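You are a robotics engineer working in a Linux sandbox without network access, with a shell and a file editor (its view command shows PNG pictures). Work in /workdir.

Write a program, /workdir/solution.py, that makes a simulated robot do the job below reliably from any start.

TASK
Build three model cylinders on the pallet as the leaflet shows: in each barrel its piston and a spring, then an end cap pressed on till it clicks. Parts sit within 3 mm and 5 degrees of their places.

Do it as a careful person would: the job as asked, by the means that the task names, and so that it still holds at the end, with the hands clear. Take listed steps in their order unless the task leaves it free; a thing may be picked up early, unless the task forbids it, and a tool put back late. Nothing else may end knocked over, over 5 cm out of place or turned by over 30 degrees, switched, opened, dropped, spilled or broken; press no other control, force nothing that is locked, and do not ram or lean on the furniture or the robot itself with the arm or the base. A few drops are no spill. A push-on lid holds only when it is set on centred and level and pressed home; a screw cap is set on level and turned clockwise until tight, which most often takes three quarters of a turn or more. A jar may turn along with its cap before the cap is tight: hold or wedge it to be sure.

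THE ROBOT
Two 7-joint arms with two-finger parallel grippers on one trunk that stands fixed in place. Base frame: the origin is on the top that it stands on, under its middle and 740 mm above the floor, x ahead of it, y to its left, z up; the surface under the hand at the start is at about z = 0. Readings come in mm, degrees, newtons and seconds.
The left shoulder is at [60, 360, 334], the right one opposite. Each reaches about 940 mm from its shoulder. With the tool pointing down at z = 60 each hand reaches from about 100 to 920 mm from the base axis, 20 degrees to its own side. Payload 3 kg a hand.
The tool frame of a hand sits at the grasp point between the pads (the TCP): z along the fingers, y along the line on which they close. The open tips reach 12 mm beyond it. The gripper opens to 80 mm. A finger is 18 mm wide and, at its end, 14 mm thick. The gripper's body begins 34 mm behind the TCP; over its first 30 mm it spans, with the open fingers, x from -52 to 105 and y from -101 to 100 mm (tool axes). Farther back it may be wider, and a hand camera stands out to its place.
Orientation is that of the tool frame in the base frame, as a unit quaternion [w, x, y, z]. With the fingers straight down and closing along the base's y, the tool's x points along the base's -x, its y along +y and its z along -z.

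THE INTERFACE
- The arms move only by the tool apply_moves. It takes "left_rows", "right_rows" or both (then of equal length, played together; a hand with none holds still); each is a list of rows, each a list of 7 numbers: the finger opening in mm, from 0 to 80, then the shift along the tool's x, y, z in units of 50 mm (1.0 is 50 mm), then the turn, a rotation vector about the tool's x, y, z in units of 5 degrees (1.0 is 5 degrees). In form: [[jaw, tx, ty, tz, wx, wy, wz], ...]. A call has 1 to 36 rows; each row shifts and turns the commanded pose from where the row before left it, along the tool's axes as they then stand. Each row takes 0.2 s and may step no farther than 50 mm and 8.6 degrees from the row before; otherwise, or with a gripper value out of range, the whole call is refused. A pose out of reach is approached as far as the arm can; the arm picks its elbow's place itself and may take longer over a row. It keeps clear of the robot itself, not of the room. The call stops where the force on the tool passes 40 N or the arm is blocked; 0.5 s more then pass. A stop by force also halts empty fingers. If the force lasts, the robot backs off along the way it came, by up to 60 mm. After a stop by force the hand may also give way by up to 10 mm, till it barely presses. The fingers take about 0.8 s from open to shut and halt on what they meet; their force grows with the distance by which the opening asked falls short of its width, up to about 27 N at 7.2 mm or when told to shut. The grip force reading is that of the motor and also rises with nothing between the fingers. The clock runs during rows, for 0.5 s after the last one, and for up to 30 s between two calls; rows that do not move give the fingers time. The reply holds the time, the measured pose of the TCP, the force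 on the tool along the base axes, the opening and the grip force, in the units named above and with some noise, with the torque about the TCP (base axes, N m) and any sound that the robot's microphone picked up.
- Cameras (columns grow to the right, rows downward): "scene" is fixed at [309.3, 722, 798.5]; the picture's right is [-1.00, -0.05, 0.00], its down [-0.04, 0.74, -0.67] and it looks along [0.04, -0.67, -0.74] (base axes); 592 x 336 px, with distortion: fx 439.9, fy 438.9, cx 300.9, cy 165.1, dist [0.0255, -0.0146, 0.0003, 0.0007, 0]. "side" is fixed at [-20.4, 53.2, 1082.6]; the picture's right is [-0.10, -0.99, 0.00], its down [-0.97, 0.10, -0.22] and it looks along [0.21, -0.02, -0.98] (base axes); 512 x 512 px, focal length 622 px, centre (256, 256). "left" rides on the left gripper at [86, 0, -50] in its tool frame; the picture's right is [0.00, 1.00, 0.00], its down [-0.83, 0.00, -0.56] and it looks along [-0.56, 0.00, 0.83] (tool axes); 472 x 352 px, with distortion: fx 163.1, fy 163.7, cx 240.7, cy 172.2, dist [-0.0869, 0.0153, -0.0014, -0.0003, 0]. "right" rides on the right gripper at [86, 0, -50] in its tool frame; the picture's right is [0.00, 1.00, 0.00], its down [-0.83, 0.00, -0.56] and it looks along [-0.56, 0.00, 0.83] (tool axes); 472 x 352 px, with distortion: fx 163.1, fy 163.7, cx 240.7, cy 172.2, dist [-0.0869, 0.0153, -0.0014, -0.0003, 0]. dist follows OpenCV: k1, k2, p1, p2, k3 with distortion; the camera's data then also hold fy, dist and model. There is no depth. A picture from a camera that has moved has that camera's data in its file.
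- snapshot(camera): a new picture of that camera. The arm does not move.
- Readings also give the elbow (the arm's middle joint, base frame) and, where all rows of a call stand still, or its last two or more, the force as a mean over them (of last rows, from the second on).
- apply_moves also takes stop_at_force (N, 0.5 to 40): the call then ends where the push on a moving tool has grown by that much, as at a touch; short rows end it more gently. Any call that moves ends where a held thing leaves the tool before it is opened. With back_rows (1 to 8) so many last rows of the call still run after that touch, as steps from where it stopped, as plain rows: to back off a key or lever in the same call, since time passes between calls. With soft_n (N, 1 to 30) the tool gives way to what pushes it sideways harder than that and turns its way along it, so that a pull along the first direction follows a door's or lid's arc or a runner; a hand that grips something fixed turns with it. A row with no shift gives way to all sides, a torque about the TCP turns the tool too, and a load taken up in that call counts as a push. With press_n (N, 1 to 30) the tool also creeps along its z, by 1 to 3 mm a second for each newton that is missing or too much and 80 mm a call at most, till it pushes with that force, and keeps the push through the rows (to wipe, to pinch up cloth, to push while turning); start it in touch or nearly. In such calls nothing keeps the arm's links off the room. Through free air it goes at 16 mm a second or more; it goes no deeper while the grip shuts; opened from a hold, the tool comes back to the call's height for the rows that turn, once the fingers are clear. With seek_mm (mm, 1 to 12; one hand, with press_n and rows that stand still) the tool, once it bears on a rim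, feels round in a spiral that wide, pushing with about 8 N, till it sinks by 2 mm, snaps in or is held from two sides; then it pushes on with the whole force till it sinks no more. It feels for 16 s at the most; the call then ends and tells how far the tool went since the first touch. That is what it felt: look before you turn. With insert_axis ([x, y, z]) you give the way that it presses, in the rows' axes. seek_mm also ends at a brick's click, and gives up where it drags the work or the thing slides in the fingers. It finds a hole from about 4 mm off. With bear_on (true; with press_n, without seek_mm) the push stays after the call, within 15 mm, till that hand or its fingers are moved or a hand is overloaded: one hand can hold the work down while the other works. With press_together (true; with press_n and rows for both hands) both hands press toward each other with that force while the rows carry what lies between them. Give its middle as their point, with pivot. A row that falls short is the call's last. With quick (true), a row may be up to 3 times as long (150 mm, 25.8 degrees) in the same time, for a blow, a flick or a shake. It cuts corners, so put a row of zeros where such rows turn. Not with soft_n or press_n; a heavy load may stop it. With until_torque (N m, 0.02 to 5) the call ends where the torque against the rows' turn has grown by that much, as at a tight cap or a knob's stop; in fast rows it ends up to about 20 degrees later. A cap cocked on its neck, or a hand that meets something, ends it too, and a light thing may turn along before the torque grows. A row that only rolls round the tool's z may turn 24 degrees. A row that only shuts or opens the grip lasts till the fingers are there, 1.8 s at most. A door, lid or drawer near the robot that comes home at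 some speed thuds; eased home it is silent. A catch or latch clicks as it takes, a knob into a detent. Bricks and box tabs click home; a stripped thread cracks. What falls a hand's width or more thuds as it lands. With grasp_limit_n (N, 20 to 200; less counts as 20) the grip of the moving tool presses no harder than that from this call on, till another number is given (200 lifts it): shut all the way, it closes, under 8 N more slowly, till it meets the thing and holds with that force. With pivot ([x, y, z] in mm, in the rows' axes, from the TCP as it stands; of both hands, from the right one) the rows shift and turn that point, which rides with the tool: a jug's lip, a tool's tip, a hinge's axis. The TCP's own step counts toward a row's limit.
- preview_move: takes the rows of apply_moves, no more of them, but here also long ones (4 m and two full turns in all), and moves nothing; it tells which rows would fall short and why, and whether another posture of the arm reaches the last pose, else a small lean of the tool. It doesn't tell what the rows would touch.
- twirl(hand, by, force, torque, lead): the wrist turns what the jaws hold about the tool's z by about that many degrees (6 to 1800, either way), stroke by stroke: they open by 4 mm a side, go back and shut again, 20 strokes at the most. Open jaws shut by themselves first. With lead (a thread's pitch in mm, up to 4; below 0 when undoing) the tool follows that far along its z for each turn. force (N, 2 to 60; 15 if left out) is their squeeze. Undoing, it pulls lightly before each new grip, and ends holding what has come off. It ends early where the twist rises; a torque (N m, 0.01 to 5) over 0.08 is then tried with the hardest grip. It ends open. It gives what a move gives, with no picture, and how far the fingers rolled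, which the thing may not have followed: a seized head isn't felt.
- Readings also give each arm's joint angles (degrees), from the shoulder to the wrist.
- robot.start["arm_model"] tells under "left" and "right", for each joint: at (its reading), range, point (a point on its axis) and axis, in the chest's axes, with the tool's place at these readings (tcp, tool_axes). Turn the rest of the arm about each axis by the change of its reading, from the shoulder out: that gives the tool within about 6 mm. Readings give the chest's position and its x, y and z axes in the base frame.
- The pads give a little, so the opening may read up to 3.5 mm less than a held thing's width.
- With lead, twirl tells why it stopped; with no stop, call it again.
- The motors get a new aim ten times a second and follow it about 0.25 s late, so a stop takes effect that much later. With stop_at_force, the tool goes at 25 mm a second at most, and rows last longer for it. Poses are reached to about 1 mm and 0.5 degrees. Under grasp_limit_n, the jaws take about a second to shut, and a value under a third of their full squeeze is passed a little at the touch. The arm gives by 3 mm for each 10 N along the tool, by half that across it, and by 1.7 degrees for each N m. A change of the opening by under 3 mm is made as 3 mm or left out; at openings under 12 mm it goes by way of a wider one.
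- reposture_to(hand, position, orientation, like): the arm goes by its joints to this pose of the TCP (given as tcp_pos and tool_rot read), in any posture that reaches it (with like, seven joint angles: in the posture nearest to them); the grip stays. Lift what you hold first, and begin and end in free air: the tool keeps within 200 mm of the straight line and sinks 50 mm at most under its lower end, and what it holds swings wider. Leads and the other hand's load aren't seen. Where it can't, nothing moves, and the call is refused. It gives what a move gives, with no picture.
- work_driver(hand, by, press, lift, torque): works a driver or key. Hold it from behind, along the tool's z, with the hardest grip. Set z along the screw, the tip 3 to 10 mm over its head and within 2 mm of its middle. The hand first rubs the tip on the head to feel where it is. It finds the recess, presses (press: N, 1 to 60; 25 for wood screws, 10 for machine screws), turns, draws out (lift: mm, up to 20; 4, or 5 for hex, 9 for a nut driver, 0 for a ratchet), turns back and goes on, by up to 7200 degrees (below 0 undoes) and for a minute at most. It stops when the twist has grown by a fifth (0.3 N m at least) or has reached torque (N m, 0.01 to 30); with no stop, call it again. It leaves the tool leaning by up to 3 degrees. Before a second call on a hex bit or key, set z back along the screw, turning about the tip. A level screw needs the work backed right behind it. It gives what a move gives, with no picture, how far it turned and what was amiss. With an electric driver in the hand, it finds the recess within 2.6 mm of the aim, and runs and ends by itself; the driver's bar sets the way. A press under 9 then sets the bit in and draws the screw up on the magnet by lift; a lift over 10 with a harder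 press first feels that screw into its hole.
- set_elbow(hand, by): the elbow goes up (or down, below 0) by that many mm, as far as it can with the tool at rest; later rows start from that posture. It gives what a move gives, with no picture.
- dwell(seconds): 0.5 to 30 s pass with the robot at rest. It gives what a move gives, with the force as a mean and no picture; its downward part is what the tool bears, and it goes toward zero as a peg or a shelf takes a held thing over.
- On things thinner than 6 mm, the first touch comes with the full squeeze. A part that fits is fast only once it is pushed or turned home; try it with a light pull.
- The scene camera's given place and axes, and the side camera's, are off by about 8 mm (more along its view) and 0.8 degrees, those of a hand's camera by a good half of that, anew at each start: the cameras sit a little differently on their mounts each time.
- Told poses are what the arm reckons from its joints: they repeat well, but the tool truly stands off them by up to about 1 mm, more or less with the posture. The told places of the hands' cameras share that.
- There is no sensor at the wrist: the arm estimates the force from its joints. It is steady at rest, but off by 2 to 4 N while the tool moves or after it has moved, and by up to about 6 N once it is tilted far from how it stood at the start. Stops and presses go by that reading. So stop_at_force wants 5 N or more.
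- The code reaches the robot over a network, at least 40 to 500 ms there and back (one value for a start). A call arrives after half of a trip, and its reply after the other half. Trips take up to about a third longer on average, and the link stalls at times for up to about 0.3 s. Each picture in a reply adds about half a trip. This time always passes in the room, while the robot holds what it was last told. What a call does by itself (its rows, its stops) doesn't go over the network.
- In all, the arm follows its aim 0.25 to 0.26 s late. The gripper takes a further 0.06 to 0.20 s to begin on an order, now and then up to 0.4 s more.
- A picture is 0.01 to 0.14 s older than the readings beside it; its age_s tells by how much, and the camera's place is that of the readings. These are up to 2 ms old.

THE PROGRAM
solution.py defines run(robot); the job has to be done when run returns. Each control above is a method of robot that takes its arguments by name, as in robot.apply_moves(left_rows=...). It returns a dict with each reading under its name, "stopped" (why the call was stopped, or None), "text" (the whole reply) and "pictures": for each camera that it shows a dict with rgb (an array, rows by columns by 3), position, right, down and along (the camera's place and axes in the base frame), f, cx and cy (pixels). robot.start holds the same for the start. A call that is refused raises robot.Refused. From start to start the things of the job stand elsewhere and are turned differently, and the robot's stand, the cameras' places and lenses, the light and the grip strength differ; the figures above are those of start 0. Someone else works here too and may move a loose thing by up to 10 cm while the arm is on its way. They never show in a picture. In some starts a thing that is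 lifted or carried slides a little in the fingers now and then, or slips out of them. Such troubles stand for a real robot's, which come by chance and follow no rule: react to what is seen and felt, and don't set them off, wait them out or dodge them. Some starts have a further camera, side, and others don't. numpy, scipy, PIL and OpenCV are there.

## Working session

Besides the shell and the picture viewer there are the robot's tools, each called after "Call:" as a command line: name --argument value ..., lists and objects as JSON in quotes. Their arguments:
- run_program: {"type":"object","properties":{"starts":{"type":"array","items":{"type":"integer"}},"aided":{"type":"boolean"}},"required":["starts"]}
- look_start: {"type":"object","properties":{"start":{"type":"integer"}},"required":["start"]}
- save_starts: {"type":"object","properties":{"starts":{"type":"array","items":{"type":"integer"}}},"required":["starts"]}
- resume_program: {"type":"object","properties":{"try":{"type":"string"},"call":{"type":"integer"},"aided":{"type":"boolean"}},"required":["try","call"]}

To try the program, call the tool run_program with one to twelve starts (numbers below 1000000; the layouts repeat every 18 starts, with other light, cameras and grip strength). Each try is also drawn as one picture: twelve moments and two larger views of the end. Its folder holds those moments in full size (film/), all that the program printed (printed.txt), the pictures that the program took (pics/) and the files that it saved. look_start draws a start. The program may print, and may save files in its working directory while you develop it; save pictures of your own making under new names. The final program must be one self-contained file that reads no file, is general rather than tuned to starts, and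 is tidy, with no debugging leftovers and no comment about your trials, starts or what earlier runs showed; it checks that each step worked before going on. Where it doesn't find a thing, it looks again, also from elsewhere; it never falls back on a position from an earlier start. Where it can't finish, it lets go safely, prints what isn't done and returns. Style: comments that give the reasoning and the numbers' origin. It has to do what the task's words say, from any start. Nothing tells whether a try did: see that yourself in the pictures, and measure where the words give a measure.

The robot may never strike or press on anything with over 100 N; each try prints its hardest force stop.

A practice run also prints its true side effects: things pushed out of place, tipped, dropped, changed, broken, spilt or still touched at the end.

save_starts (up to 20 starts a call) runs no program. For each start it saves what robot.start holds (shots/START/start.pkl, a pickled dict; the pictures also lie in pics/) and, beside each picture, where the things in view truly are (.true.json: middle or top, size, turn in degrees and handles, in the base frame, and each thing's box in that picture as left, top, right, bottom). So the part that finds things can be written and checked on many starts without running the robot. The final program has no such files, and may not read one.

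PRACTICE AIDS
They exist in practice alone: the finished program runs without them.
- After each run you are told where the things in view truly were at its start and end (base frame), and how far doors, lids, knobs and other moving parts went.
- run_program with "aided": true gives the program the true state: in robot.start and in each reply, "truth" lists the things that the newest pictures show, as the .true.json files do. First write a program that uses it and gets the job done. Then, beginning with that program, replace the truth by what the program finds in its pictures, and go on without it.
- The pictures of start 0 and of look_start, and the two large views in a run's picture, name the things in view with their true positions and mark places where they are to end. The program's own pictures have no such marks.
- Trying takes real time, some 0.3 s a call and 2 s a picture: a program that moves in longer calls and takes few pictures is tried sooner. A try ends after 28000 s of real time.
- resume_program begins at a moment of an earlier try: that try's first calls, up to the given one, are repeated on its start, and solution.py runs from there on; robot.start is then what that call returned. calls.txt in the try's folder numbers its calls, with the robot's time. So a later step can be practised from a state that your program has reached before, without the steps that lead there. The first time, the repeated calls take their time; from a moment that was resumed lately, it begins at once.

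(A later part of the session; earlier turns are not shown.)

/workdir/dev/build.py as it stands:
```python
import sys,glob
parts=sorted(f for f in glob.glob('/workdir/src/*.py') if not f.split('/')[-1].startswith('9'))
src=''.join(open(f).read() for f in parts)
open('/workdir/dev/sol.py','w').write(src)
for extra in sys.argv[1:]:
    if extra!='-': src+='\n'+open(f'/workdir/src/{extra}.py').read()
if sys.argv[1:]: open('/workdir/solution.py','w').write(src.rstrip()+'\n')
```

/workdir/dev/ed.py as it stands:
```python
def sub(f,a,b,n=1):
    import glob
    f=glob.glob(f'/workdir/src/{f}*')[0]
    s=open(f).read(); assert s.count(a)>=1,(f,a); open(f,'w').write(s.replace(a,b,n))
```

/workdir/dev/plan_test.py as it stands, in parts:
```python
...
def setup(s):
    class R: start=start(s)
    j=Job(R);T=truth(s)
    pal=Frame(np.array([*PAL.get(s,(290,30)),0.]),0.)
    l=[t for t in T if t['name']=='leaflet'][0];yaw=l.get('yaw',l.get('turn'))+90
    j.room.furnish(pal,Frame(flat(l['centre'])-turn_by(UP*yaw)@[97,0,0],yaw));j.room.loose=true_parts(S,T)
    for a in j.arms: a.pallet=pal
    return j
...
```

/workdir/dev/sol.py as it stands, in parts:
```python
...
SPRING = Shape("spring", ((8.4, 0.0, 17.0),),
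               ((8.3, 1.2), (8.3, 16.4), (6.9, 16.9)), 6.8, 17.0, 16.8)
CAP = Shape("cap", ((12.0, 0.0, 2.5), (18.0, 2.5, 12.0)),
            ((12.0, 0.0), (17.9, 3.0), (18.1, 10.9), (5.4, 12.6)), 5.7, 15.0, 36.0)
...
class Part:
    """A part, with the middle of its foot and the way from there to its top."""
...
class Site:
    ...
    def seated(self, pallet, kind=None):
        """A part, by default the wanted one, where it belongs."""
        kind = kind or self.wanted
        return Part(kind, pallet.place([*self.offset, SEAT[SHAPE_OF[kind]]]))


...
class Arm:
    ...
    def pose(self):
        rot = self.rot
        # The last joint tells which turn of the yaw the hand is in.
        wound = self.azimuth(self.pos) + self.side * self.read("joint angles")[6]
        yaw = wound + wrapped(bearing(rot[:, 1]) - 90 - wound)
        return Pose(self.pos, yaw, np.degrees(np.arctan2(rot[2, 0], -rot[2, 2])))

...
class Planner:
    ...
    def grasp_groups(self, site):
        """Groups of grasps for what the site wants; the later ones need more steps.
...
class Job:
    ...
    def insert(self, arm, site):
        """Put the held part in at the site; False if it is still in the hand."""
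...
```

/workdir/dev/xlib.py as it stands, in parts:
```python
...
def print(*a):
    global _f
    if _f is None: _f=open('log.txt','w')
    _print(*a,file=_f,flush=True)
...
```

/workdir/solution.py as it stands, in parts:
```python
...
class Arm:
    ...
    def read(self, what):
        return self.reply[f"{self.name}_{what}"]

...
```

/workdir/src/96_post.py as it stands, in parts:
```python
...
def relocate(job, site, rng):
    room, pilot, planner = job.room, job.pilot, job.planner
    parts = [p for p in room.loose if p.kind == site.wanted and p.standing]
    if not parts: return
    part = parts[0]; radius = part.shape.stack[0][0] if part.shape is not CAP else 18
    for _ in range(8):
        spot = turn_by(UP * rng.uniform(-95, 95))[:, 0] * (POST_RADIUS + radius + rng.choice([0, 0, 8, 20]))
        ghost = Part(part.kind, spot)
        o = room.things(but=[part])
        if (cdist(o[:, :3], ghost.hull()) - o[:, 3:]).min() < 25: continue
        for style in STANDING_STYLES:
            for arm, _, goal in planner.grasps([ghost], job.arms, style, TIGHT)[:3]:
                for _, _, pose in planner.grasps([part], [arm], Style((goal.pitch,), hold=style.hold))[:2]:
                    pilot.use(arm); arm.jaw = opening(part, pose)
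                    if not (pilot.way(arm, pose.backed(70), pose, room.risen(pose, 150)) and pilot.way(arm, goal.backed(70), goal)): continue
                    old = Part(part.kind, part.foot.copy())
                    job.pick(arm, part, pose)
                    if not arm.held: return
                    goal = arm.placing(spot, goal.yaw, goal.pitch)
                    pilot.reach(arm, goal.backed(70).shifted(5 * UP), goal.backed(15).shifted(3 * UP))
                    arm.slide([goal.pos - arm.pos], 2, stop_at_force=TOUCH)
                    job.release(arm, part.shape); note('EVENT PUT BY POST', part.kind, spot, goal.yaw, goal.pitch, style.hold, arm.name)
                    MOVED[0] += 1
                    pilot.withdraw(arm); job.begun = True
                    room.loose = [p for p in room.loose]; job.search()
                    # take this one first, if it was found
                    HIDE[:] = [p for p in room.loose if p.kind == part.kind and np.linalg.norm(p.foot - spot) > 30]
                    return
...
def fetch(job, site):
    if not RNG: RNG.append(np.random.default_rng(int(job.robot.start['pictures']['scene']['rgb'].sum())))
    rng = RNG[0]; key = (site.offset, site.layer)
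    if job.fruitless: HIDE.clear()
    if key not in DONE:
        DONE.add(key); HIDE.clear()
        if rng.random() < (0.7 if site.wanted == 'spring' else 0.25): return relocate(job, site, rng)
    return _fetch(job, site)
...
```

```bash
cd /workdir && cat > /tmp/e.py <<'E'
import sys;sys.path.insert(0,'dev')
from ed import sub
sub('50','''        # The catch takes about 15 N, which is 8 mm of command with the cap's own 2 mm.
        for depth in (10, 3, 3):
''','''        # The catch takes about 15 N, which is 8 mm of command with the cap's own 2 mm.
        # A tightly folded arm is twice as stiff, so the first push stays under that.
        for depth in (7, 3, 3, 3):
''')
E
python3 /tmp/e.py; python3 dev/build.py; cd dev; (python3 plan_test.py 0 1 2 3 4 5 6 7 8 > /tmp/p1.txt &  python3 plan_test.py 9 10 11 12 13 14 15 16 17 > /tmp/p2.txt; wait); cat /tmp/p1.txt /tmp/p2.txt | cut -c1-200; python3 - <<'E'
from plan_test import *
j=setup(6);room=j.room
for site in room.sites: site.parts.append(site.seated(room.pallet))
room.loose=[p for p in room.loose if p.shape in(SPRING,CAP)]+[Part('brass piston',np.array([21,-78,0.]))]
t=time.time()
for k,g in enumerate(j.planner.grasp_groups(room.sites[0])):
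    if g: print(k,[(x.arm.name[0],int(x.pose.yaw),x.pose.pitch) for x in g[:8]],round(time.time()-t))
    if k>21: break
E
```

```text
left ov 360 [(0.0, 15), (0.0, 15), (0.0, 15)]
left sw 290 [(0.0, 15), (0.0, 15), (0.0, 15), (0.0, 15), (0.0, 15), (0.0, 15), (0.0, 15), (0.0, 15)]
left sw 240 [(0.0, 15), (np.float64(0.1), 15), (np.float64(0.0), 15), (np.float64(0.2), 15), (0.0, 15), (0.0, 15), (0.0, 15), (0.0, 15)]
left sw2 290 [(0.0, 15), (0.0, 15), (0.0, 15), (0.0, 15), (0.0, 15), (np.float64(0.4), 15), (0.0, 15)]
left sw2 240 [(0.0, 15), (np.float64(0.1), 15), (0.0, 15), (0.0, 15), (0.0, 15), (np.float64(0.7), 15), (0.0, 15)]
right ov 360 [(0.0, 15), (0.0, 15), (0.0, 15)]
right sw 290 [(0.0, 15), (0.0, 15), (0.0, 15), (0.0, 15), (0.0, 15), (0.0, 15), (0.0, 15), (0.0, 15)]
right sw 240 [(0.0, 15), (np.float64(0.1), 15), (np.float64(0.0), 15), (np.float64(0.2), 15), (0.0, 15), (0.0, 15), (0.0, 15), (0.0, 15)]
right sw2 290 [(0.0, 15), (0.0, 15), (0.0, 15), (0.0, 15), (0.0, 15), (np.float64(0.4), 15), (0.0, 15)]
right sw2 240 [(0.0, 15), (np.float64(0.1), 15), (0.0, 15), (0.0, 15), (0.0, 15), (np.float64(0.7), 15), (0.0, 15)]
0 lr:r40RELAY[352. 194.] lr:l-50RELAY[ 287. -225.] lr:l-90RELAY[130. -97.] lr:l-70RELAY[ 147. -180.] lr:l-50RELAY[ 233. -152.] lr:r0RELAY[152.  79.] lr:r10RELAY[415. -90.] lr:r50RELAY[273. 263.] lr:l-
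1 r:r50RELAY[267. 322.] lr:l-60RELAY[  90. -179.] lr:l-70RELAY[ 148. -111.] r:r30RELAY[ 342. -117.] lr:l20RELAY[163. -48.] lr:r100RELAY[140. 212.] r:r50RELAY[373. 343.] lr:l20/15RELAY[276. 505.] lr:l-
2 lr:l-20RELAY[423. 101.] lr:l-20RELAY[ 321. -223.] lr:l-50RELAY[ 254. -251.] lr:r0RELAY[ 381. -122.] lr:l-120/-15RELAY[ 143. -246.] lr:r40RELAY[365. 263.] lr:r30RELAY[ 468. -186.] lr:r120RELAY[234. 2
3 lr:r70RELAY[303. 184.] lr:r0RELAY[395. -85.] lr:l-60RELAY[ 269. -202.] lr:l-30RELAY[417. -13.] lr:r70/15RELAY[94. 50.] lr:l-40RELAY[ 300. -140.] lr:r10RELAY[ 500. -227.] lr:r50RELAY[295. 263.] lr:r5
4 lr:r70RELAY[268. 186.] lr:l-40RELAY[ 365. -239.] lr:r10RELAY[ 436. -274.] lr:l-10RELAY[414. 223.] lr:l-130RELAY[ 198. -257.] lr:l-50RELAY[ 313. -190.] lr:r60RELAY[ 369. -146.] lr:r90RELAY[211. 151.]
5 lr:r80RELAY[170. 167.] lr:r30RELAY[ 464. -262.] lr:l-80RELAY[ 168. -111.] lr:l-90RELAY[ 209. -223.] lr:r0RELAY[393. -82.] lr:r80/15RELAY[77. 58.] lr:r50RELAY[282. 252.] lr:l-80RELAY[ 161. -203.] lr:
6 lr:r60RELAY[ 92. 159.] lr:l0RELAY[ 129. -106.] lr:r10RELAY[346.   1.] lr:l-60RELAY[  40. -166.] lr:l-20RELAY[ 316. -152.] lr:r40RELAY[349. 236.] lr:l-50RELAY[ 235. -206.] lr:r50RELAY[289. 296.] lr:l
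7 lr:l-10RELAY[409. 240.] lr:l-40RELAY[ 249. -335.] lr:l10RELAY[186. -45.] lr:l-70RELAY[ 196. -112.] lr:l-60RELAY[ 254. -264.] lr:r50RELAY[262. 223.] lr:l-50RELAY[ 288. -167.] lr:r50RELAY[330. 319.] l
8 lr:r50RELAY[346. 238.] lr:l-80RELAY[ 169. -110.] lr:l-50RELAY[ 284. -323.] lr:r60RELAY[231. 182.] lr:r10RELAY[400. -63.] lr:l-50RELAY[ 299. -239.] lr:l0RELAY[419. 319.] lr:l-50RELAY[ 294. -152.] lr:
9 r:r30RELAY[418. 180.] lr:r60RELAY[300. -44.] lr:l-50RELAY[ 236. -218.] r:r50RELAY[361. 330.] lr:r60/-15RELAY[ 492. -140.] lr:l-50RELAY[ 329. -221.] r:r-10RELAY[173. 202.] lr:l10RELAY[403. 436.] lr:r
10 lr:r90RELAY[119.  86.] lr:r0RELAY[ 406. -364.] lr:l-50RELAY[ 242. -234.] lr:l-20RELAY[412.  29.] lr:r20RELAY[ 391. -186.] lr:l-50RELAY[ 272. -150.] lr:l-10RELAY[412. 167.] lr:r50RELAY[264. 351.] lr
11 r:r60RELAY[299. 295.] lr:l-80RELAY[ 157. -199.] lr:r10RELAY[179. 105.] r:r30RELAY[346. -66.] lr:r50RELAY[179.  15.] lr:r150RELAY[203. 295.] r:r50/15RELAY[181. -65.] lr:l0RELAY[470. 351.] lr:l10RELA
12 lr:r70RELAY[174. 140.] lr:r0RELAY[ 396. -102.] lr:r20RELAY[ 396. -225.] lr:r10RELAY[ 461. -248.] lr:r0RELAY[ 383. -373.] lr:r50RELAY[155.  25.] lr:r50RELAY[244. 217.] lr:l-50RELAY[ 334. -224.] lr:l
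13 lr:l-10RELAY[402.  47.] lr:l-40RELAY[ 378. -259.] lr:r-10/15RELAY[ 352. -450.] lr:l-20RELAY[391. 147.] lr:r30RELAY[425. -76.] lr:l-60/15RELAY[119. -36.] lr:r50RELAY[237. 192.] lr:r110RELAY[119. 215
14 r:r10RELAY[139.  86.] lr:l-100/-15RELAY[  95. -223.] lr:l-30RELAY[412. -20.] r:r20RELAY[ 449. -113.] lr:l-40RELAY[ 315. -144.] lr:l-20RELAY[397.  95.] r:r20RELAY[ 433. -208.] lr:r70RELAY[102. 183.]
15 lr:r100RELAY[192. 231.] lr:l-140RELAY[ 184. -256.] lr:l-50RELAY[ 345. -240.] lr:l-60RELAY[ 235. -182.] lr:r0RELAY[ 383. -171.] lr:r150RELAY[148.   5.] lr:l-50RELAY[ 349. -331.] lr:r-30RELAY[207.  9
16 lr:r40RELAY[348. 151.] lr:r-10RELAY[ 398. -153.] lr:l-50RELAY[ 275. -331.] lr:l-100RELAY[ 200. -139.] lr:r20RELAY[415. -82.] lr:r-30RELAY[181.  36.] lr:l-20RELAY[419. 210.] lr:r40RELAY[359. 211.] l
17 r:r10RELAY[389. 212.] lr:l-40RELAY[298. -91.] lr:l-40RELAY[359. -27.] r:r20RELAY[443. 225.] lr:r20RELAY[ 405. -181.] lr:l-50RELAY[ 306. -151.] r:r50RELAY[337. 382.] lr:l0RELAY[453. 291.] lr:r200/15
13 [('l', -270, -15), ('l', -260, -15), ('l', -250, -15), ('l', -280, -15)] 1
14 [('l', -270, -15), ('l', -260, -15), ('l', -250, -15), ('l', -280, -15)] 3
15 [('l', -250, -22), ('l', -260, -22), ('l', -270, -22), ('l', -280, -22), ('l', -290, -22), ('l', -240, -22), ('l', -290, -29)] 4
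16 [('l', -50, 42), ('l', -120, 42)] 4
18 [('l', -30, 59), ('l', -230, -42), ('l', -230, -36)] 6
19 [('l', -250, -22), ('l', -260, -22), ('l', -270, -22), ('l', -260, -15), ('l', -50, 42), ('l', -270, -15), ('l', -250, -15), ('l', -280, -15)] 11
20 [('l', -260, -15), ('l', -250, -15), ('l', -270, -15), ('l', -280, -15), ('l', -250, -22), ('l', -50, 42), ('l', -280, -22), ('l', -260, -22)] 16
```

```bash
cd /workdir; grep -c NONE /tmp/p1.txt /tmp/p2.txt; python3 - <<'E'
s=open('src/96_post.py').read()
s=s.replace("""        ghost = Part(part.kind, spot)
""","""        if site.wanted == 'brass piston' and _ == 0: spot = np.array([21., -78, 0]) * [1, rng.choice([1, 1, -1]) if MOVED[0] else 1, 1]
        elif site.wanted == 'spring' and _ == 0 and site is room.sites[0]: spot = np.array([22., -68, 0])
        ghost = Part(part.kind, spot)
""").replace("for _ in range(8):","for tries in range(8):").replace("and _ == 0","and tries == 0")
s=s.replace("rng.random() < (0.7 if site.wanted == 'spring' else 0.25)","site is job.room.sites[0] and site.layer in (1, 2) or site is job.room.sites[2] and site.layer == 2")
open('src/96_post.py','w').write(s)
E
python3 dev/build.py 90_log 96_post && python3 -c "import ast;ast.parse(open('solution.py').read())"
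```

```text
/tmp/p1.txt:0
/tmp/p2.txt:0
```

Call:
run_program --starts '[6,1,8]' --aided true

```text
start 6: the program ran to its end; ended at 1070 s after 843 calls; force stops 0; side effects: none; picture: runs/034_start6/film.png
truly, at the start (base frame, mm): red cylinder barrel middle [92.0, 159.0, 16.0], turned -40.0 degrees; brass rod piston middle [349.0, 236.0, 22.0], turned 142.0 degrees; return spring middle [362.0, 92.0, 9.0], turned -61.0 degrees; black cylinder barrel middle [129.0, -106.0, 16.0], turned 43.0 degrees; nylon rod piston middle [316.0, -152.0, 22.0], turned 12.0 degrees; return spring middle [289.0, 296.0, 9.0], turned -51.0 degrees; silver cylinder barrel middle [346.0, 1.0, 16.0], turned -149.0 degrees; brass rod piston middle [40.0, -166.0, 22.0], turned -153.0 degrees; return spring middle [235.0, -206.0, 9.0], turned 165.0 degrees; cylinder end cap middle [352.0, 156.0, 6.0], turned 23.0 degrees; cylinder end cap middle [405.0, 322.0, 6.0], turned 25.0 degrees; cylinder end cap middle [354.0, -245.0, 6.0], turned 70.0 degrees; leaflet middle [542.0, 34.0, 133.0], turned -82.0 degrees
truly, at the end (base frame, mm): red cylinder barrel middle [210.0, 33.0, 63.0], turned -56.0 degrees; brass rod piston middle [269.0, -73.0, 73.0], turned 90.0 degrees; return spring middle [268.0, -73.0, 68.0], turned -58.0 degrees; black cylinder barrel middle [211.0, -73.0, 63.0], turned -1.0 degrees; nylon rod piston middle [211.0, -73.0, 73.0], turned -14.0 degrees; return spring middle [212.0, -73.0, 68.0], turned -46.0 degrees; silver cylinder barrel middle [269.0, -73.0, 63.0], turned 175.0 degrees; brass rod piston middle [209.0, 33.0, 73.0], turned 161.0 degrees; return spring middle [210.0, 32.0, 68.0], turned 112.0 degrees; cylinder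 end cap middle [210.0, 33.0, 83.0], turned 29.0 degrees; cylinder end cap middle [211.0, -73.0, 83.0], turned 16.0 degrees; cylinder end cap middle [269.0, -73.0, 83.0], turned 77.0 degrees

start 1: the program ran to its end; ended at 1353 s after 870 calls; force stops 0; side effects: none; picture: runs/034_start1/film.png
truly, at the start (base frame, mm): red cylinder barrel middle [267.0, 322.0, 16.0], turned 79.0 degrees; brass rod piston middle [140.0, 212.0, 22.0], turned 147.0 degrees; return spring middle [373.0, 343.0, 9.0], turned -103.0 degrees; black cylinder barrel middle [90.0, -179.0, 16.0], turned -128.0 degrees; nylon rod piston middle [163.0, -48.0, 22.0], turned -31.0 degrees; return spring middle [276.0, 505.0, 9.0], turned -55.0 degrees; silver cylinder barrel middle [148.0, -111.0, 16.0], turned 3.0 degrees; brass rod piston middle [342.0, -117.0, 22.0], turned 173.0 degrees; return spring middle [172.0, -269.0, 9.0], turned -148.0 degrees; cylinder end cap middle [377.0, 153.0, 6.0], turned 65.0 degrees; cylinder end cap middle [295.0, 438.0, 6.0], turned -4.0 degrees; cylinder end cap middle [104.0, -48.0, 6.0], turned 171.0 degrees; leaflet middle [560.0, 45.0, 133.0], turned -92.0 degrees
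truly, at the end (base frame, mm): red cylinder barrel middle [211.0, 133.0, 63.0], turned 73.0 degrees; brass rod piston middle [269.0, 28.0, 73.0], turned 98.0 degrees; return spring middle [212.0, 133.0, 68.0], turned -113.0 degrees; black cylinder barrel middle [211.0, 27.0, 63.0], turned -111.0 degrees; nylon rod piston middle [211.0, 27.0, 73.0], turned 7.0 degrees; return spring middle [24.0, -71.0, 9.0], turned 175.0 degrees; silver cylinder barrel middle [269.0, 28.0, 63.0], turned 28.0 degrees; brass rod piston middle [211.0, 133.0, 73.0], turned -175.0 degrees; return spring middle [211.0, 27.0, 68.0], turned -172.0 degrees; cylinder end cap middle [211.0, 133.0, 83.0], turned 60.0 degrees; cylinder end cap middle [210.0, 27.0, 84.0], turned -48.0 degrees; cylinder end cap middle [104.0, -48.0, 6.0], turned 171.0 degrees
Giving up on the spring for the silver barrel: it is not to be found, or lies where no hand fits.
Not done: the cylinder with the silver barrel, from its spring on.

start 8: the program ran to its end; ended at 1582 s after 1137 calls; force stops 0; side effects: none; picture: runs/034_start8/film.png
truly, at the start (base frame, mm): red cylinder barrel middle [346.0, 238.0, 16.0], turned 64.0 degrees; brass rod piston middle [231.0, 182.0, 22.0], turned -11.0 degrees; return spring middle [283.0, 290.0, 9.0], turned 75.0 degrees; black cylinder barrel middle [169.0, -110.0, 16.0], turned 80.0 degrees; nylon rod piston middle [400.0, -63.0, 22.0], turned 19.0 degrees; return spring middle [419.0, 319.0, 9.0], turned -178.0 degrees; silver cylinder barrel middle [284.0, -323.0, 16.0], turned -93.0 degrees; brass rod piston middle [299.0, -239.0, 22.0], turned -139.0 degrees; return spring middle [294.0, -152.0, 9.0], turned -34.0 degrees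; cylinder end cap middle [223.0, 270.0, 6.0], turned -73.0 degrees; cylinder end cap middle [307.0, 428.0, 6.0], turned -150.0 degrees; cylinder end cap middle [358.0, -346.0, 6.0], turned -132.0 degrees; leaflet middle [593.0, -20.0, 133.0], turned -105.0 degrees; build pallet middle [290.0, 30.0, 30.0], turned -90.0 degrees
truly, at the end (base frame, mm): red cylinder barrel middle [261.0, 83.0, 63.0], turned 60.0 degrees; brass rod piston middle [261.0, 83.0, 73.0], turned 176.0 degrees; return spring middle [319.0, -23.0, 68.0], turned 23.0 degrees; black cylinder barrel middle [261.0, -23.0, 63.0], turned 116.0 degrees; nylon rod piston middle [261.0, -24.0, 73.0], turned 33.0 degrees; return spring middle [261.0, -25.0, 68.0], turned 137.0 degrees; silver cylinder barrel middle [319.0, -23.0, 63.0], turned -89.0 degrees; brass rod piston middle [319.0, -22.0, 73.0], turned -125.0 degrees; return spring middle [261.0, 83.0, 68.0], turned -48.0 degrees; cylinder end cap middle [261.0, -23.0, 83.0], turned -153.0 degrees; cylinder end cap middle [319.0, -23.0, 83.0], turned 176.0 degrees; cylinder end cap middle [261.0, 83.0, 83.0], turned -126.0 degrees
```

```bash
cd /workdir; for s in 6 1 8; do echo == $s; grep -E 'EVENT|STEP (put_down|real|examine)' runs/034_start$s/log.txt | sed 's/stopped in row/STOP/' | cut -c1-190; done; grep -A12 "STEP seated cap" runs/034_start1/log.txt | grep -E "apply|click|cap off" | cut -c1-170
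```

```text
== 6
[228] EVENT hindered ['attempt:2198', 'advance:2190', 'fetch:2389', 'relocate:2368', 'reach:1491']
[232] EVENT refused reposture_to it found no way there; nothing moved
[237] EVENT slid brass piston [-0.   0.4 -1.5] [-0.3 -0.  -1. ] err [0.1 0.1 2.1] tilt 15
[287] EVENT reposture
[296] EVENT unseen brass piston [349.  237.1  21.9] err [ 35.  -36.9  -0.1] tilt 0
[375] STEP examine brass piston [315.1 274.7  22. ] [0. 0. 1.] views 83 7 -> [314.1 274.5  21.9] [0. 0. 1.] 1.38 err [ 0.1  0.5 -0.1] tilt 0
[467] EVENT PUT BY POST spring [ 22. -68.   0.] -40 48 deep left
[530] STEP examine spring [ 22.5 -66.8   8.5] [0. 0. 1.] views 115 3 -> [ 21.9 -67.6   8.5] [0. 0. 1.] 0.91 err [-0.1  0.4 -0.5] tilt 0
[563] STEP put_down spring 47.99
[593] STEP examine spring [ 373.3 -120.7    8.5] [0. 0. 1.] views 121 6 -> [ 371.9 -121.3    8.5] [0. 0. 1.] 0.9 err [-0.1  0.7 -0.5] tilt 0
[842] STEP real 1531.25 cpu 273.67
== 1
[378] EVENT PUT BY POST spring [ 22. -68.   0.] -240 -22 deep left
[445] STEP examine spring [ 24.2 -69.6   8.5] [0. 0. 1.] views 89 4 -> [ 24.2 -70.5   8.5] [0. 0. 1.] 0.83 err [ 0.2  0.5 -0.5] tilt 0
[482] EVENT recover
[491] EVENT recover
[494] EVENT recover
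[497] EVENT recover
[579] EVENT missed spring [211.4 134.   94.5]
[584] EVENT missed spring [210.3 133.3  94.9]
[626] EVENT recover
[682] EVENT recover
[823] EVENT slid cap [-0.4 -0.1 -1.6] [-0.3  0.  -1. ] err [-0.8 -1.5  1.4] tilt 0
[870] STEP real 2125.21 cpu 662.23
== 8
[240] EVENT PUT BY POST brass piston [ 21. -78.   0.] -30 71 deep left
[308] STEP examine brass piston [ 22.2 -79.   22. ] [0. 0. 1.] views 73 3 -> [ 21.4 -77.8  22. ] [0. 0. 1.] 1.35 err [-0.6  0.2 -0. ] tilt 0
[353] STEP put_down brass piston 70.7
[382] STEP examine brass piston [173.3 -51.7  22. ] [0. 0. 1.] views 79 7 -> [174.3 -56.9  22. ] [0. 0. 1.] 1.27 err [ 0.3 -0.9 -0. ] tilt 0
[444] EVENT unseen brass piston [ 299.  -239.6   21.9] err [-75.   15.4  -0.1] tilt 0
[520] STEP examine brass piston [ 374.3 -253.4   22. ] [0. 0. 1.] views 116 7 -> [ 374.1 -254.2   22. ] [0. 0. 1.] 1.46 err [ 0.1  0.8 -0. ] tilt 0
[579] EVENT PUT BY POST spring [ 22. -68.   0.] -240 -22 deep left
[648] STEP examine spring [ 25.8 -73.2   8.5] [0. 0. 1.] views 147 4 -> [ 25.4 -72.1   8.5] [0. 0. 1.] 1.03 err [ 0.4 -0.1 -0.5] tilt 0
[675] STEP put_down spring -28.85
[703] STEP examine spring [ 306.7 -155.2    8.5] [0. 0. 1.] views 153 7 -> [ 308.5 -156.8    8.5] [0. 0. 1.] 0.89 err [-0.5  0.2 -0.5] tilt 0
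[776] EVENT PUT BY POST spring [56.3  8.   0. ] 10 53 deep left
[867] STEP examine spring [55.2  6.4  8.5] [0. 0. 1.] views 191 10 -> [55.7  7.8  8.5] [0. 0. 1.] 0.62 err [-0.3  0.8 -0.5] tilt 0
[879] STEP put_down spring 47.9
[906] STEP examine spring [ 306.7 -155.2    8.5] [0. 0. 1.] views 204 7 -> [ 306.7 -154.1    8.5] [0. 0. 1.] 0.96 err [ 0.7  0.9 -0.5] tilt 0
[1137] STEP real 2006.94 cpu 226.58
[770]    apply r 1 [271.5, 194.8, 115.3] F [1.1, -0.5, -0.2] w 45.7 q [57, 26, 12, 117, -9, 36, 30] t 1242.4  
[771] STEP cap off [-0.22, 0.81] true [('rel', [0.0, 1.0]), ('ing', [2.0, 0.0]), ('ton', [1.0, 1.0]), ('cap', [0.0, 1.0])]
[773]    apply r 4 [212.0, 133.3, 96.6] F [0.9, -2.1, 0.6] w 45.7 q [58, 19, 13, 134, -9, 27, 34] t 1244.2  
[774]    apply r 4 [210.3, 132.6, 97.5] F [-0.3, -1.4, 0.7] w 45.7 q [58, 18, 13, 134, -9, 27, 35] t 1245.6  
[775]    apply r 3 [211.7, 133.4, 96.9] F [-0.9, -1.1, 0.6] w 45.7 q [58, 19, 13, 134, -9, 27, 34] t 1246.9  
[776]    apply r 4 [211.5, 133.4, 96.7] F [-0.9, -1.2, 0.8] w 45.7 q [58, 19, 13, 134, -9, 27, 34] t 1248.3  
[777]    apply r 4 [210.8, 132.5, 97.4] F [0.5, -1.9, 1.1] w 45.7 q [58, 18, 13, 134, -9, 27, 35] t 1249.8  
[778]    apply r 1 [210.7, 132.5, 97.3] F [0.4, -2.0, 1.5] w 34.4 q [58, 18, 13, 134, -9, 27, 35] t 1251.5  
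[779]    apply r 4 [210.9, 133.0, 96.8] F [1.5, -2.4, 13.8] w 34.4 q [58, 19, 13, 134, -10, 26, 35] t 1252.9  
[780]    apply r 2 [210.8, 132.7, 95.6] F [1.0, -1.3, 17.7] w 34.4 q [58, 19, 13, 134, -10, 26, 35] t 1253.9  ['heard: snap']
[838]    apply r 2 [284.4, 70.3, 115.5] F [0.2, -1.7, -0.4] w 46.3 q [13, 18, 46, 139, -26, 30, 51] t 1317.1  
[839] STEP cap off [-0.0, 1.51] true [('rel', [0.0, 1.0]), ('ton', [0.0, 1.0]), ('ing', [0.0, 2.0]), ('cap', [0.0, 2.0])]
[842]    apply r 4 [210.8, 26.6, 97.1] F [1.1, -1.1, -0.1] w 46.3 q [26, 9, 38, 152, -17, 20, 51] t 1320.0  
[843]    apply r 3 [211.5, 26.6, 97.0] F [1.1, -0.9, -0.4] w 46.3 q [26, 9, 39, 152, -16, 20, 51] t 1321.2  
[844]    apply r 4 [211.6, 26.8, 96.5] F [0.5, -1.2, -0.3] w 46.3 q [26, 9, 38, 152, -17, 20, 51] t 1322.7  
[845]    apply r 4 [211.2, 26.8, 97.5] F [-1.2, -0.7, -1.3] w 46.3 q [26, 9, 39, 152, -16, 20, 50] t 1324.1  
[846]    apply r 1 [211.2, 26.8, 97.5] F [-0.9, -0.7, -0.9] w 34.8 q [26, 9, 39, 152, -16, 20, 50] t 1325.7  
[847]    apply r 4 [211.3, 27.0, 96.0] F [-1.0, -2.3, 17.1] w 34.6 q [26, 9, 38, 153, -17, 20, 51] t 1327.0  
```

```bash
cd /workdir && dev/L 034_start1 364 382 170; echo; dev/L 034_start1 445 498 190; echo; dev/L 034_start1 815 870 170; echo; dev/L 034_start6 215 240 190
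```

```text
[364]  l 21 [285.9 530.3 82.8] F [0.1 1.3 0.9] w 31.0 q [30 0 -70 163 17 37 -166] t 505.4  
[365]   sight spring [275.8 504.9   0. ] moved [-0.2 -0.2  0. ] err [-0.2 -0.1 -0.5] tilt 0
[366]    set_e l 0 [286.0 529.8 82.7] F [-0.8 1.6 0.8] w 31.0 q [29 0 -70 163 17 37 -166] t 506.5  
[368]  l 3 [279.6 514.2 39.2] F [0.3 1.3 0.2] w 31.0 q [21 16 -52 162 47 36 -187] t 507.8  
[369]   sight spring [275.7 504.7   0.1] moved [-0.1 -0.1  0. ] err [-0.3 -0.3 -0.4] tilt 0
[370]  l 8 [276.1 506.2 20.0] F [0.4 1.4 0.3] w 31.0 q [17 20 -45 161 56 35 -192] t 510.2  
[371]  l 1 [276.1 506.2 20.0] F [0.6 1.4 0.4] w 16.2 q [17 20 -45 161 56 35 -192] t 511.2  
[372]  l 3 [283.8 530.4 84.4] F [-0.4 0.6 0.7] w 16.2 q [31 -3 -73 164 11 36 -162] t 512.6  
[373]    set_e l 0 [284.3 530.2 84.3] F [-0.2 0.3 0.8] w 16.2 q [31 -3 -73 164 11 36 -162] t 513.5  
[375]  l 32 [24.4 -73.0 35.7] F [-1.5 -1.3 1.0] w 16.2 q [81 24 9 134 11 40 -159] t 521.2  
[376]  l 9 [24.3 -72.8 33.4] F [-2.1 -1.2 0.4] w 16.2 q [81 25 9 134 11 40 -159] t 523.6  
[376] STEP release pitch -22.32 [ 24.3 -72.8  33.4]
[377]  l 1 [24.3 -72.8 33.3] F [-2.3 -1.1 0.5] w 27.2 q [81 25 9 134 11 40 -159] t 524.7  
[378]  l 3 [35.9 -92.7 89.6] F [-1.6 0.5 0.4] w 27.2 q [79 19 10 132 9 49 -157] t 525.9  
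[378] EVENT PUT BY POST spring [ 22. -68.   0.] -240 -22 deep left
[380]  l 36 [440.2 361.5 368.3] F [-1.2 -0.9 0.6] w 27.2 q [5 -31 -5 143 -2 67 2] t 533.8  
[381]  l 1 [440.3 361.2 368.2] F [-0.9 -0.9 0.5] w 27.2 q [5 -31 -5 143 -2 67 2] t 534.6  
[381] STEP search from view 73

[445] STEP examine spring [ 24.2 -69.6   8.5] [0. 0. 1.] views 89 4 -> [ 24.2 -70.5   8.5] [0. 0. 1.] 0.83 err [ 0.2  0.5 -0.5] tilt 0
[445] STEP found 6 view 93 worst [(1.5 'spring')] missing {} strays []
[447]  r 18 [441.1 -359.8 368.9] F [-0.1 -0.9 -0.8] w 20.0 q [5 -31 -4 143 -2 67 2] t 634.1  
[448]  r 9 [289.2 -409.7 719.7] F [0.9 0.0 0.0] w 20.0 q [-1 -57 -2 113 -6 93 6] t 636.6  
[449]  l 9 [439.5 360.5 368.4] F [-0.7 -0.2 0.8] w 27.2 q [6 -31 -5 144 -3 67 3] t 639.0  
[450]   preview left: row 10 11 12 13 14 (row 10: the arm would meet the other arm; short by 58.0 mm and 19.0 degrees; no clear posture reac
[451]   preview left: row 10 11 12 13 14 (row 10: the arm would meet the other arm; short by 72.0 mm and 23.0 degrees; no clear posture reac
[452]   preview left: row 11 12 13 14 (row 11: the arm would meet the other arm; short by 98.0 mm and 0.0 degrees; no clear posture reaches t
[453]   preview left: row 10 11 12 13 14 15 (row 10: the arm would meet the other arm; short by 18.0 mm and 6.0 degrees; no clear posture r
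[454]   preview left: row 10 11 12 13 14 15 (row 10: the arm would meet the other arm; short by 18.0 mm and 6.0 degrees; no clear posture r
[455]   preview left: row 10 11 12 13 (row 10: the arm would meet the other arm; short by 11.0 mm and 3.0 degrees; another posture of the arm
[456]   preview left: row 10 11 12 13 14 (row 10: the arm would meet the other arm; short by 12.0 mm and 4.0 degrees; another posture of the
[457]   preview left: row 11 12 13 (row 11: the arm would meet the other arm; short by 23.0 mm and 0.0 degrees; another posture of the arm rea
[458]   preview left: row 10 11 12 13 (row 10: the arm would meet the other arm; short by 40.0 mm and 13.0 degrees; another posture of the ar
[459]   preview left: row 10 11 12 13 (row 10: the arm would meet the other arm; short by 44.0 mm and 14.0 degrees; another posture of the ar
[460]   preview left: row 10 11 12 13 14 (row 10: the arm would meet the other arm; short by 44.0 mm and 14.0 degrees; no clear posture reac
[461]   preview left: row 10 11 12 13 14 (row 10: the arm would meet the other arm; short by 48.0 mm and 15.0 degrees; no clear posture reac
[462] STEP pick spring [ 24.2 -70.5   8.5]  left -230 -29
[464]  l 36 [61.0 -113.0 117.0] F [-1.2 -0.9 1.5] w 31.2 q [78 20 6 124 15 60 -156] t 651.9  
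[465]  l 1 [49.0 -99.0 82.4] F [-2.1 0.0 0.4] w 31.2 q [80 22 5 127 17 55 -157] t 652.7  
[466]   sight spring [ 24.3 -71.2  -0. ] moved [ 0.1 -0.8 -0. ] err [ 0.3 -0.2 -0.5] tilt 0
[468]  l 3 [32.7 -81.5 39.8] F [-1.4 0.3 1.5] w 31.2 q [80 26 7 130 18 48 -157] t 654.2  
[469]   sight spring [ 21.4 -67.4  -0.1] moved [-2.8  3.9 -0. ] err [-2.6  3.6 -0.6] tilt 0
[470]  l 3 [54.6 -107.5 101.0] F [-1.1 -0.7 0.2] w 31.2 q [78 21 7 126 16 57 -156] t 655.6  
[471] STEP pick spring [ 21.4 -67.4   8.4]  left -230 -36
[473]  l 1 [49.8 -101.5 81.9] F [-0.9 -0.2 1.8] w 31.2 q [78 26 6 121 19 63 -158] t 670.6  
[474]   sight spring [ 23.9 -70.7  -0.1] moved [ 2.5 -3.3 -0. ] err [-0.1  0.3 -0.6] tilt 0
[475] STEP pick spring [ 23.9 -70.7   8.4]  left -230 -36
[477]  l 1 [53.1 -105.2 81.1] F [-2.3 0.7 0.6] w 31.2 q [73 27 11 121 16 63 -157] t 685.3  
[478]   sight spring [ 24.5 -71.2  -0.1] moved [ 0.7 -0.5 -0. ] err [ 0.5 -0.2 -0.6] tilt 0
[480]  l 3 [33.8 -82.2 39.8] F [-2.0 -0.3 0.7] w 31.2 q [73 30 12 125 16 56 -157] t 686.9  
[481]   sight spring [ 21.3 -67.3  -0.1] moved [-3.2  3.9 -0. ] err [-2.7  3.7 -0.6] tilt 0
[482]  l 3 [60.4 -113.8 96.3] F [-1.7 -0.7 1.3] w 31.2 q [58 28 26 119 7 64 -151] t 688.7  
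[482] EVENT recover
[483]  l 4 [85.8 -144.0 150.4] F [-2.7 -0.2 0.6] w 31.2 q [38 33 45 112 -3 73 -142] t 720.6  
[484]    set_e l 0 [85.4 -143.7 150.0] F [-2.7 -0.2 0.5] w 31.2 q [38 33 45 112 -3 73 -142] t 721.5  
[485]    set_e l 0 [85.4 -143.7 150.0] F [-2.8 -0.3 0.7] w 31.2 q [38 33 45 112 -3 73 -142] t 722.5  
[486]    set_e l 0 [85.4 -143.7 150.0] F [-3.0 -0.1 0.6] w 31.2 q [38 33 45 112 -3 73 -142] t 723.5  
[488]  l 3 [85.7 -83.3 169.3] F [-0.6 -0.7 0.6] w 31.2 q [30 21 51 125 2 71 -147] t 724.9  
[489]    set_e l 0 [85.4 -83.9 170.3] F [-1.3 0.3 0.4] w 31.2 q [39 18 41 124 6 71 -151] t 726.0  
[491]  l 36 [438.8 361.0 370.3] F [-0.4 -0.4 0.2] w 31.2 q [-31 -35 27 143 16 70 -14] t 734.0  
[491] EVENT recover
[492]  l 1 [438.7 361.3 370.2] F [-0.4 0.0 0.3] w 31.2 q [-31 -35 26 143 16 70 -14] t 764.9  
[494]  l 1 [440.1 360.2 370.7] F [-0.5 -0.1 0.1] w 31.2 q [-31 -35 26 143 16 70 -14] t 765.8  
[494] EVENT recover
[495]  l 1 [440.0 360.1 370.5] F [-0.7 -0.1 0.2] w 31.2 q [-31 -35 27 143 16 69 -14] t 796.6  
[497]  l 1 [440.2 360.1 369.5] F [-0.1 -0.7 0.4] w 31.2 q [-31 -35 26 143 16 70 -14] t 797.5  
[497] EVENT recover
[498]  l 1 [440.1 360.1 369.5] F [-0.2 -0.5 0.5] w 31.2 q [-31 -35 26 143 16 70 -14] t 828.3  

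[815]  r 3 [286.4 420.5 84.9] F [0.6 0.5 -0.4] w 35.3 q [52 67 37 62 -49 48 35] t 1293.9  
[818]  r 17 [293.2 49.3 150.8] F [0.1 -1.1 -0.4] w 35.3 q [-10 16 68 141 -26 35 64] t 1298.7  
[819]   held cap [ 0.  -0.8  0. ] [-0.3 -0.  -1. ] err [-1.  -0.9  0.2] tilt 15
[819]   sight black barrel [210.4  27.5  47. ] moved [ 0.3  1.1 -0. ] err [ 0.4 -0.5 -0. ] tilt 0
[820]    set_e r 0 [293.3 49.5 150.9] F [1.1 -0.8 -0.4] w 35.3 q [-4 12 62 142 -19 33 59] t 1300.0  
[822]  r 4 [208.4 27.9 122.6] F [0.1 -1.1 1.8] w 35.3 q [0 5 65 154 -51 21 99] t 1301.5  
[823] EVENT slid cap [-0.4 -0.1 -1.6] [-0.3  0.  -1. ] err [-0.8 -1.5  1.4] tilt 0
[824]  r 3 [210.4 28.5 117.5] F [-0.7 -0.7 0.7] w 35.3 q [2 7 62 153 -56 22 102] t 1302.9  
[825]  r 3 [209.8 27.6 116.9] F [0.2 -1.8 0.0] w 35.3 q [2 7 62 153 -56 22 102] t 1304.2  
[826]  r 4 [209.5 27.6 117.8] F [0.7 -1.4 -0.7] w 35.3 q [2 7 62 153 -56 21 102] t 1305.6  
[827]  r 3 [209.7 28.1 117.3] F [0.5 -1.0 -0.4] w 35.3 q [2 7 62 153 -56 22 102] t 1306.9  
[828]  r 12 [209.1 28.2 95.4] F [1.2 -0.1 2.8] w 35.3 q [8 14 55 151 -69 24 112] t 1309.9  
[828]   lowered cap [209.9  27.8  79.2]
[829]  r 1 [209.2 28.3 94.4] F [0.9 -1.4 -0.9] w 46.3 q [8 14 55 151 -69 24 112] t 1310.9  ['heard: snap']
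[830]  r 3 [193.9 24.5 152.2] F [0.9 -0.9 0.1] w 46.3 q [15 -10 59 159 -13 18 72] t 1312.2  
[831]    set_e r 0 [193.9 24.8 152.1] F [0.6 -0.8 -0.1] w 46.3 q [15 -10 59 159 -13 18 72] t 1313.1  
[833]  r 3 [294.6 48.9 115.3] F [-0.3 -1.5 -0.6] w 46.3 q [3 18 52 141 -29 30 66] t 1314.6  
[834] STEP seated cap 1.22 err [-0.6 -1.5 -1.5] tilt 0
[836]    set_e r 0 [294.2 49.0 115.8] F [-1.3 -1.3 0.5] w 46.3 q [12 15 44 142 -22 28 61] t 1316.0  
[838]  r 2 [284.4 70.3 115.5] F [0.2 -1.7 -0.4] w 46.3 q [13 18 46 139 -26 30 51] t 1317.1  
[839]   sight cap [211.2  28.3  76.6] moved [0.8 0.7 0.1] err [ 0.2 -0.7 -1.4] tilt 0
[839] STEP cap off [-0.0 1.51] true [('rel' [0.0 1.0]) ('ton' [0.0 1.0]) ('ing' [0.0 2.0]) ('cap' [0.0 2.0])]
[840]    set_e r 0 [284.7 70.3 114.7] F [0.9 -0.4 0.4] w 46.3 q [25 15 35 139 -18 28 46] t 1318.5  
[842]  r 4 [210.8 26.6 97.1] F [1.1 -1.1 -0.1] w 46.3 q [26 9 38 152 -17 20 51] t 1320.0  
[843]  r 3 [211.5 26.6 97.0] F [1.1 -0.9 -0.4] w 46.3 q [26 9 39 152 -16 20 51] t 1321.2  
[844]  r 4 [211.6 26.8 96.5] F [0.5 -1.2 -0.3] w 46.3 q [26 9 38 152 -17 20 51] t 1322.7  
[845]  r 4 [211.2 26.8 97.5] F [-1.2 -0.7 -1.3] w 46.3 q [26 9 39 152 -16 20 50] t 1324.1  
[846]  r 1 [211.2 26.8 97.5] F [-0.9 -0.7 -0.9] w 34.8 q [26 9 39 152 -16 20 50] t 1325.7  
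[847]  r 4 [211.3 27.0 96.0] F [-1.0 -2.3 17.1] w 34.6 q [26 9 38 153 -17 20 51] t 1327.0  
[848]  r 3 [211.5 27.2 96.3] F [-1.0 -1.8 4.1] w 34.6 q [26 9 38 152 -17 20 51] t 1328.2  
[849]  r 1 [211.6 27.3 95.3] F [0.4 -0.5 0.6] w 45.6 q [26 9 38 152 -17 20 51] t 1329.2  
[850]  r 3 [211.3 27.0 155.8] F [0.6 -1.1 -0.1] w 45.6 q [24 -4 45 153 6 29 34] t 1330.5  
[851]    set_e r 0 [211.3 27.0 155.5] F [0.7 -1.4 -0.1] w 45.6 q [24 -4 45 153 6 30 34] t 1331.3  
[853]  r 3 [284.7 70.0 114.8] F [-0.1 0.0 -0.5] w 45.6 q [22 15 37 139 -19 29 46] t 1332.7  
[854]   sight cap [212.2  26.8  76.6] moved [ 1.8 -0.7  0.1] err [ 0.2 -0.2 -1.4] tilt 0
[854] STEP cap off [0.96 -0.02] true [('rel' [1.0 0.0]) ('ton' [1.0 0.0]) ('ing' [1.0 0.0]) ('cap' [1.0 0.0])]
[856]  r 4 [211.2 27.6 96.8] F [0.2 -0.6 -1.1] w 45.6 q [23 9 41 152 -18 20 51] t 1334.4  
[857]  r 4 [211.5 26.8 97.1] F [-0.7 -0.5 -0.4] w 45.6 q [23 9 41 152 -17 20 51] t 1335.8  
[858]  r 3 [211.6 27.2 96.9] F [0.5 -0.5 0.1] w 45.6 q [23 9 41 152 -17 20 51] t 1337.1  
[859]  r 1 [211.7 27.3 96.9] F [0.6 -0.7 0.3] w 34.6 q [23 9 41 152 -17 20 51] t 1338.8  
[860]  r 3 [211.2 27.7 97.4] F [0.5 -1.3 -0.7] w 34.6 q [23 9 41 152 -17 20 51] t 1340.0  
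[861]  r 3 [210.7 27.2 97.0] F [0.2 -0.4 1.5] w 34.6 q [23 9 41 152 -17 20 51] t 1341.2  
[862]  r 1 [210.7 27.2 97.0] F [0.2 -0.6 0.5] w 45.6 q [23 9 41 152 -17 20 51] t 1342.2  
[863]  r 4 [209.5 27.4 157.0] F [0.6 -1.3 0.0] w 45.6 q [22 -5 48 153 7 30 33] t 1343.6  
[864]    set_e r 0 [209.6 27.3 156.8] F [0.3 -1.2 -0.2] w 45.6 q [21 -5 48 153 7 30 33] t 1344.5  
[866]  r 3 [286.0 69.9 114.8] F [-0.3 -1.0 0.0] w 45.6 q [20 16 39 139 -21 29 47] t 1345.8  
[867]   sight cap [210.7  27.1  76.6] moved [ 0.3 -0.4  0.1] err [ 0.7  0.1 -1.4] tilt 0
[867] STEP cap off [-0.46 0.18] true [('rel' [0.0 0.0]) ('ton' [0.0 0.0]) ('ing' [0.0 0.0]) ('cap' [-1.0 0.0])]
[867] STEP clicked
[869]  r 20 [440.0 -359.6 370.7] F [-0.3 -1.1 0.1] w 45.6 q [-11 -32 9 143 5 67 -5] t 1350.8  
[870]  r 8 [290.3 -407.7 720.7] F [0.7 -1.3 0.9] w 45.6 q [-16 -56 1 113 2 93 -2] t 1353.2  
[870] STEP real 2125.21 cpu 662.23

[216] STEP pick brass piston [  40.1 -163.9   22. ]  left -120 -15
[218]  l 16 [48.5 -148.0 113.8] F [0.2 0.1 0.0] w 23.8 q [36 22 46 142 -32 11 -8] t 275.6  
[219]   sight brass piston [  40.  -165.4   -0. ] moved [-0.1 -1.5 -0. ] err [-0.   0.6 -0. ] tilt 0
[220]    set_e l 0 [49.0 -147.7 113.4] F [-0.1 0.0 -0.2] w 23.8 q [37 22 46 142 -32 11 -8] t 276.8  
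[222]  l 3 [43.1 -159.9 65.8] F [-2.1 0.2 1.1] w 23.8 q [50 29 32 137 -43 8 0] t 278.4  
[223]   sight brass piston [  39.9 -165.5   -0. ] moved [-0.1 -0.1 -0. ] err [-0.1  0.5 -0. ] tilt 0
[224]  l 8 [40.4 -165.0 44.7] F [-1.0 0.2 0.9] w 23.8 q [53 33 28 134 -49 6 5] t 280.9  
[225]  l 1 [40.9 -164.9 44.0] F [-1.0 0.3 0.6] w 8.8 q [53 33 28 134 -49 6 5] t 282.1  
[226]  l 3 [49.4 -149.2 111.5] F [-0.9 -1.4 0.0] w 8.8 q [34 24 48 141 -37 12 -5] t 283.4  
[227]    set_e l 0 [49.4 -149.4 111.4] F [-0.9 -1.3 0.2] w 8.8 q [34 24 48 141 -37 12 -5] t 284.3  
[228]   preview left: row 8 (row 8: the arm would meet the robot's body; short by 9.0 mm and 0.0 degrees; another posture of the arm reaches the
[228] EVENT hindered ['attempt:2198' 'advance:2190' 'fetch:2389' 'relocate:2368' 'reach:1491']
[229]  l 3 [55.1 -140.0 150.3] F [-1.1 -0.4 -0.5] w 8.8 q [20 19 63 144 -28 16 -12] t 286.0  
[230]    set_e l 0 [54.9 -140.1 150.2] F [-1.2 -0.3 -0.5] w 8.8 q [20 19 63 144 -28 16 -12] t 286.9  
[232]  l 25 [441.2 358.8 370.2] F [-1.1 -2.2 -0.1] w 8.8 q [-119 49 132 141 -35 79 31] t 292.8  
[232] EVENT refused reposture_to it found no way there; nothing moved
[234]    set_e l 0 [441.0 358.4 370.3] F [-1.0 -1.6 -0.5] w 8.8 q [-150 34 154 143 -15 69 13] t 294.9  
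[236]  l 28 [126.6 12.6 149.1] F [-0.6 -0.4 0.1] w 8.8 q [-63 14 137 163 -21 29 -71] t 301.4  
[237] EVENT slid brass piston [-0.   0.4 -1.5] [-0.3 -0.  -1. ] err [0.1 0.1 2.1] tilt 15
[237]   sight red barrel [210.1  33.2  47. ] moved [-1.  -0.3 -0. ] err [ 0.1 -0.8 -0. ] tilt 0
[238]    set_e l 0 [126.7 12.6 149.2] F [-0.7 -0.5 0.0] w 8.8 q [-63 14 137 163 -21 29 -71] t 302.6  
[240]  l 4 [211.1 32.1 131.7] F [-2.7 -0.7 0.3] w 8.8 q [-51 15 107 161 -1 28 -106] t 304.2  
```

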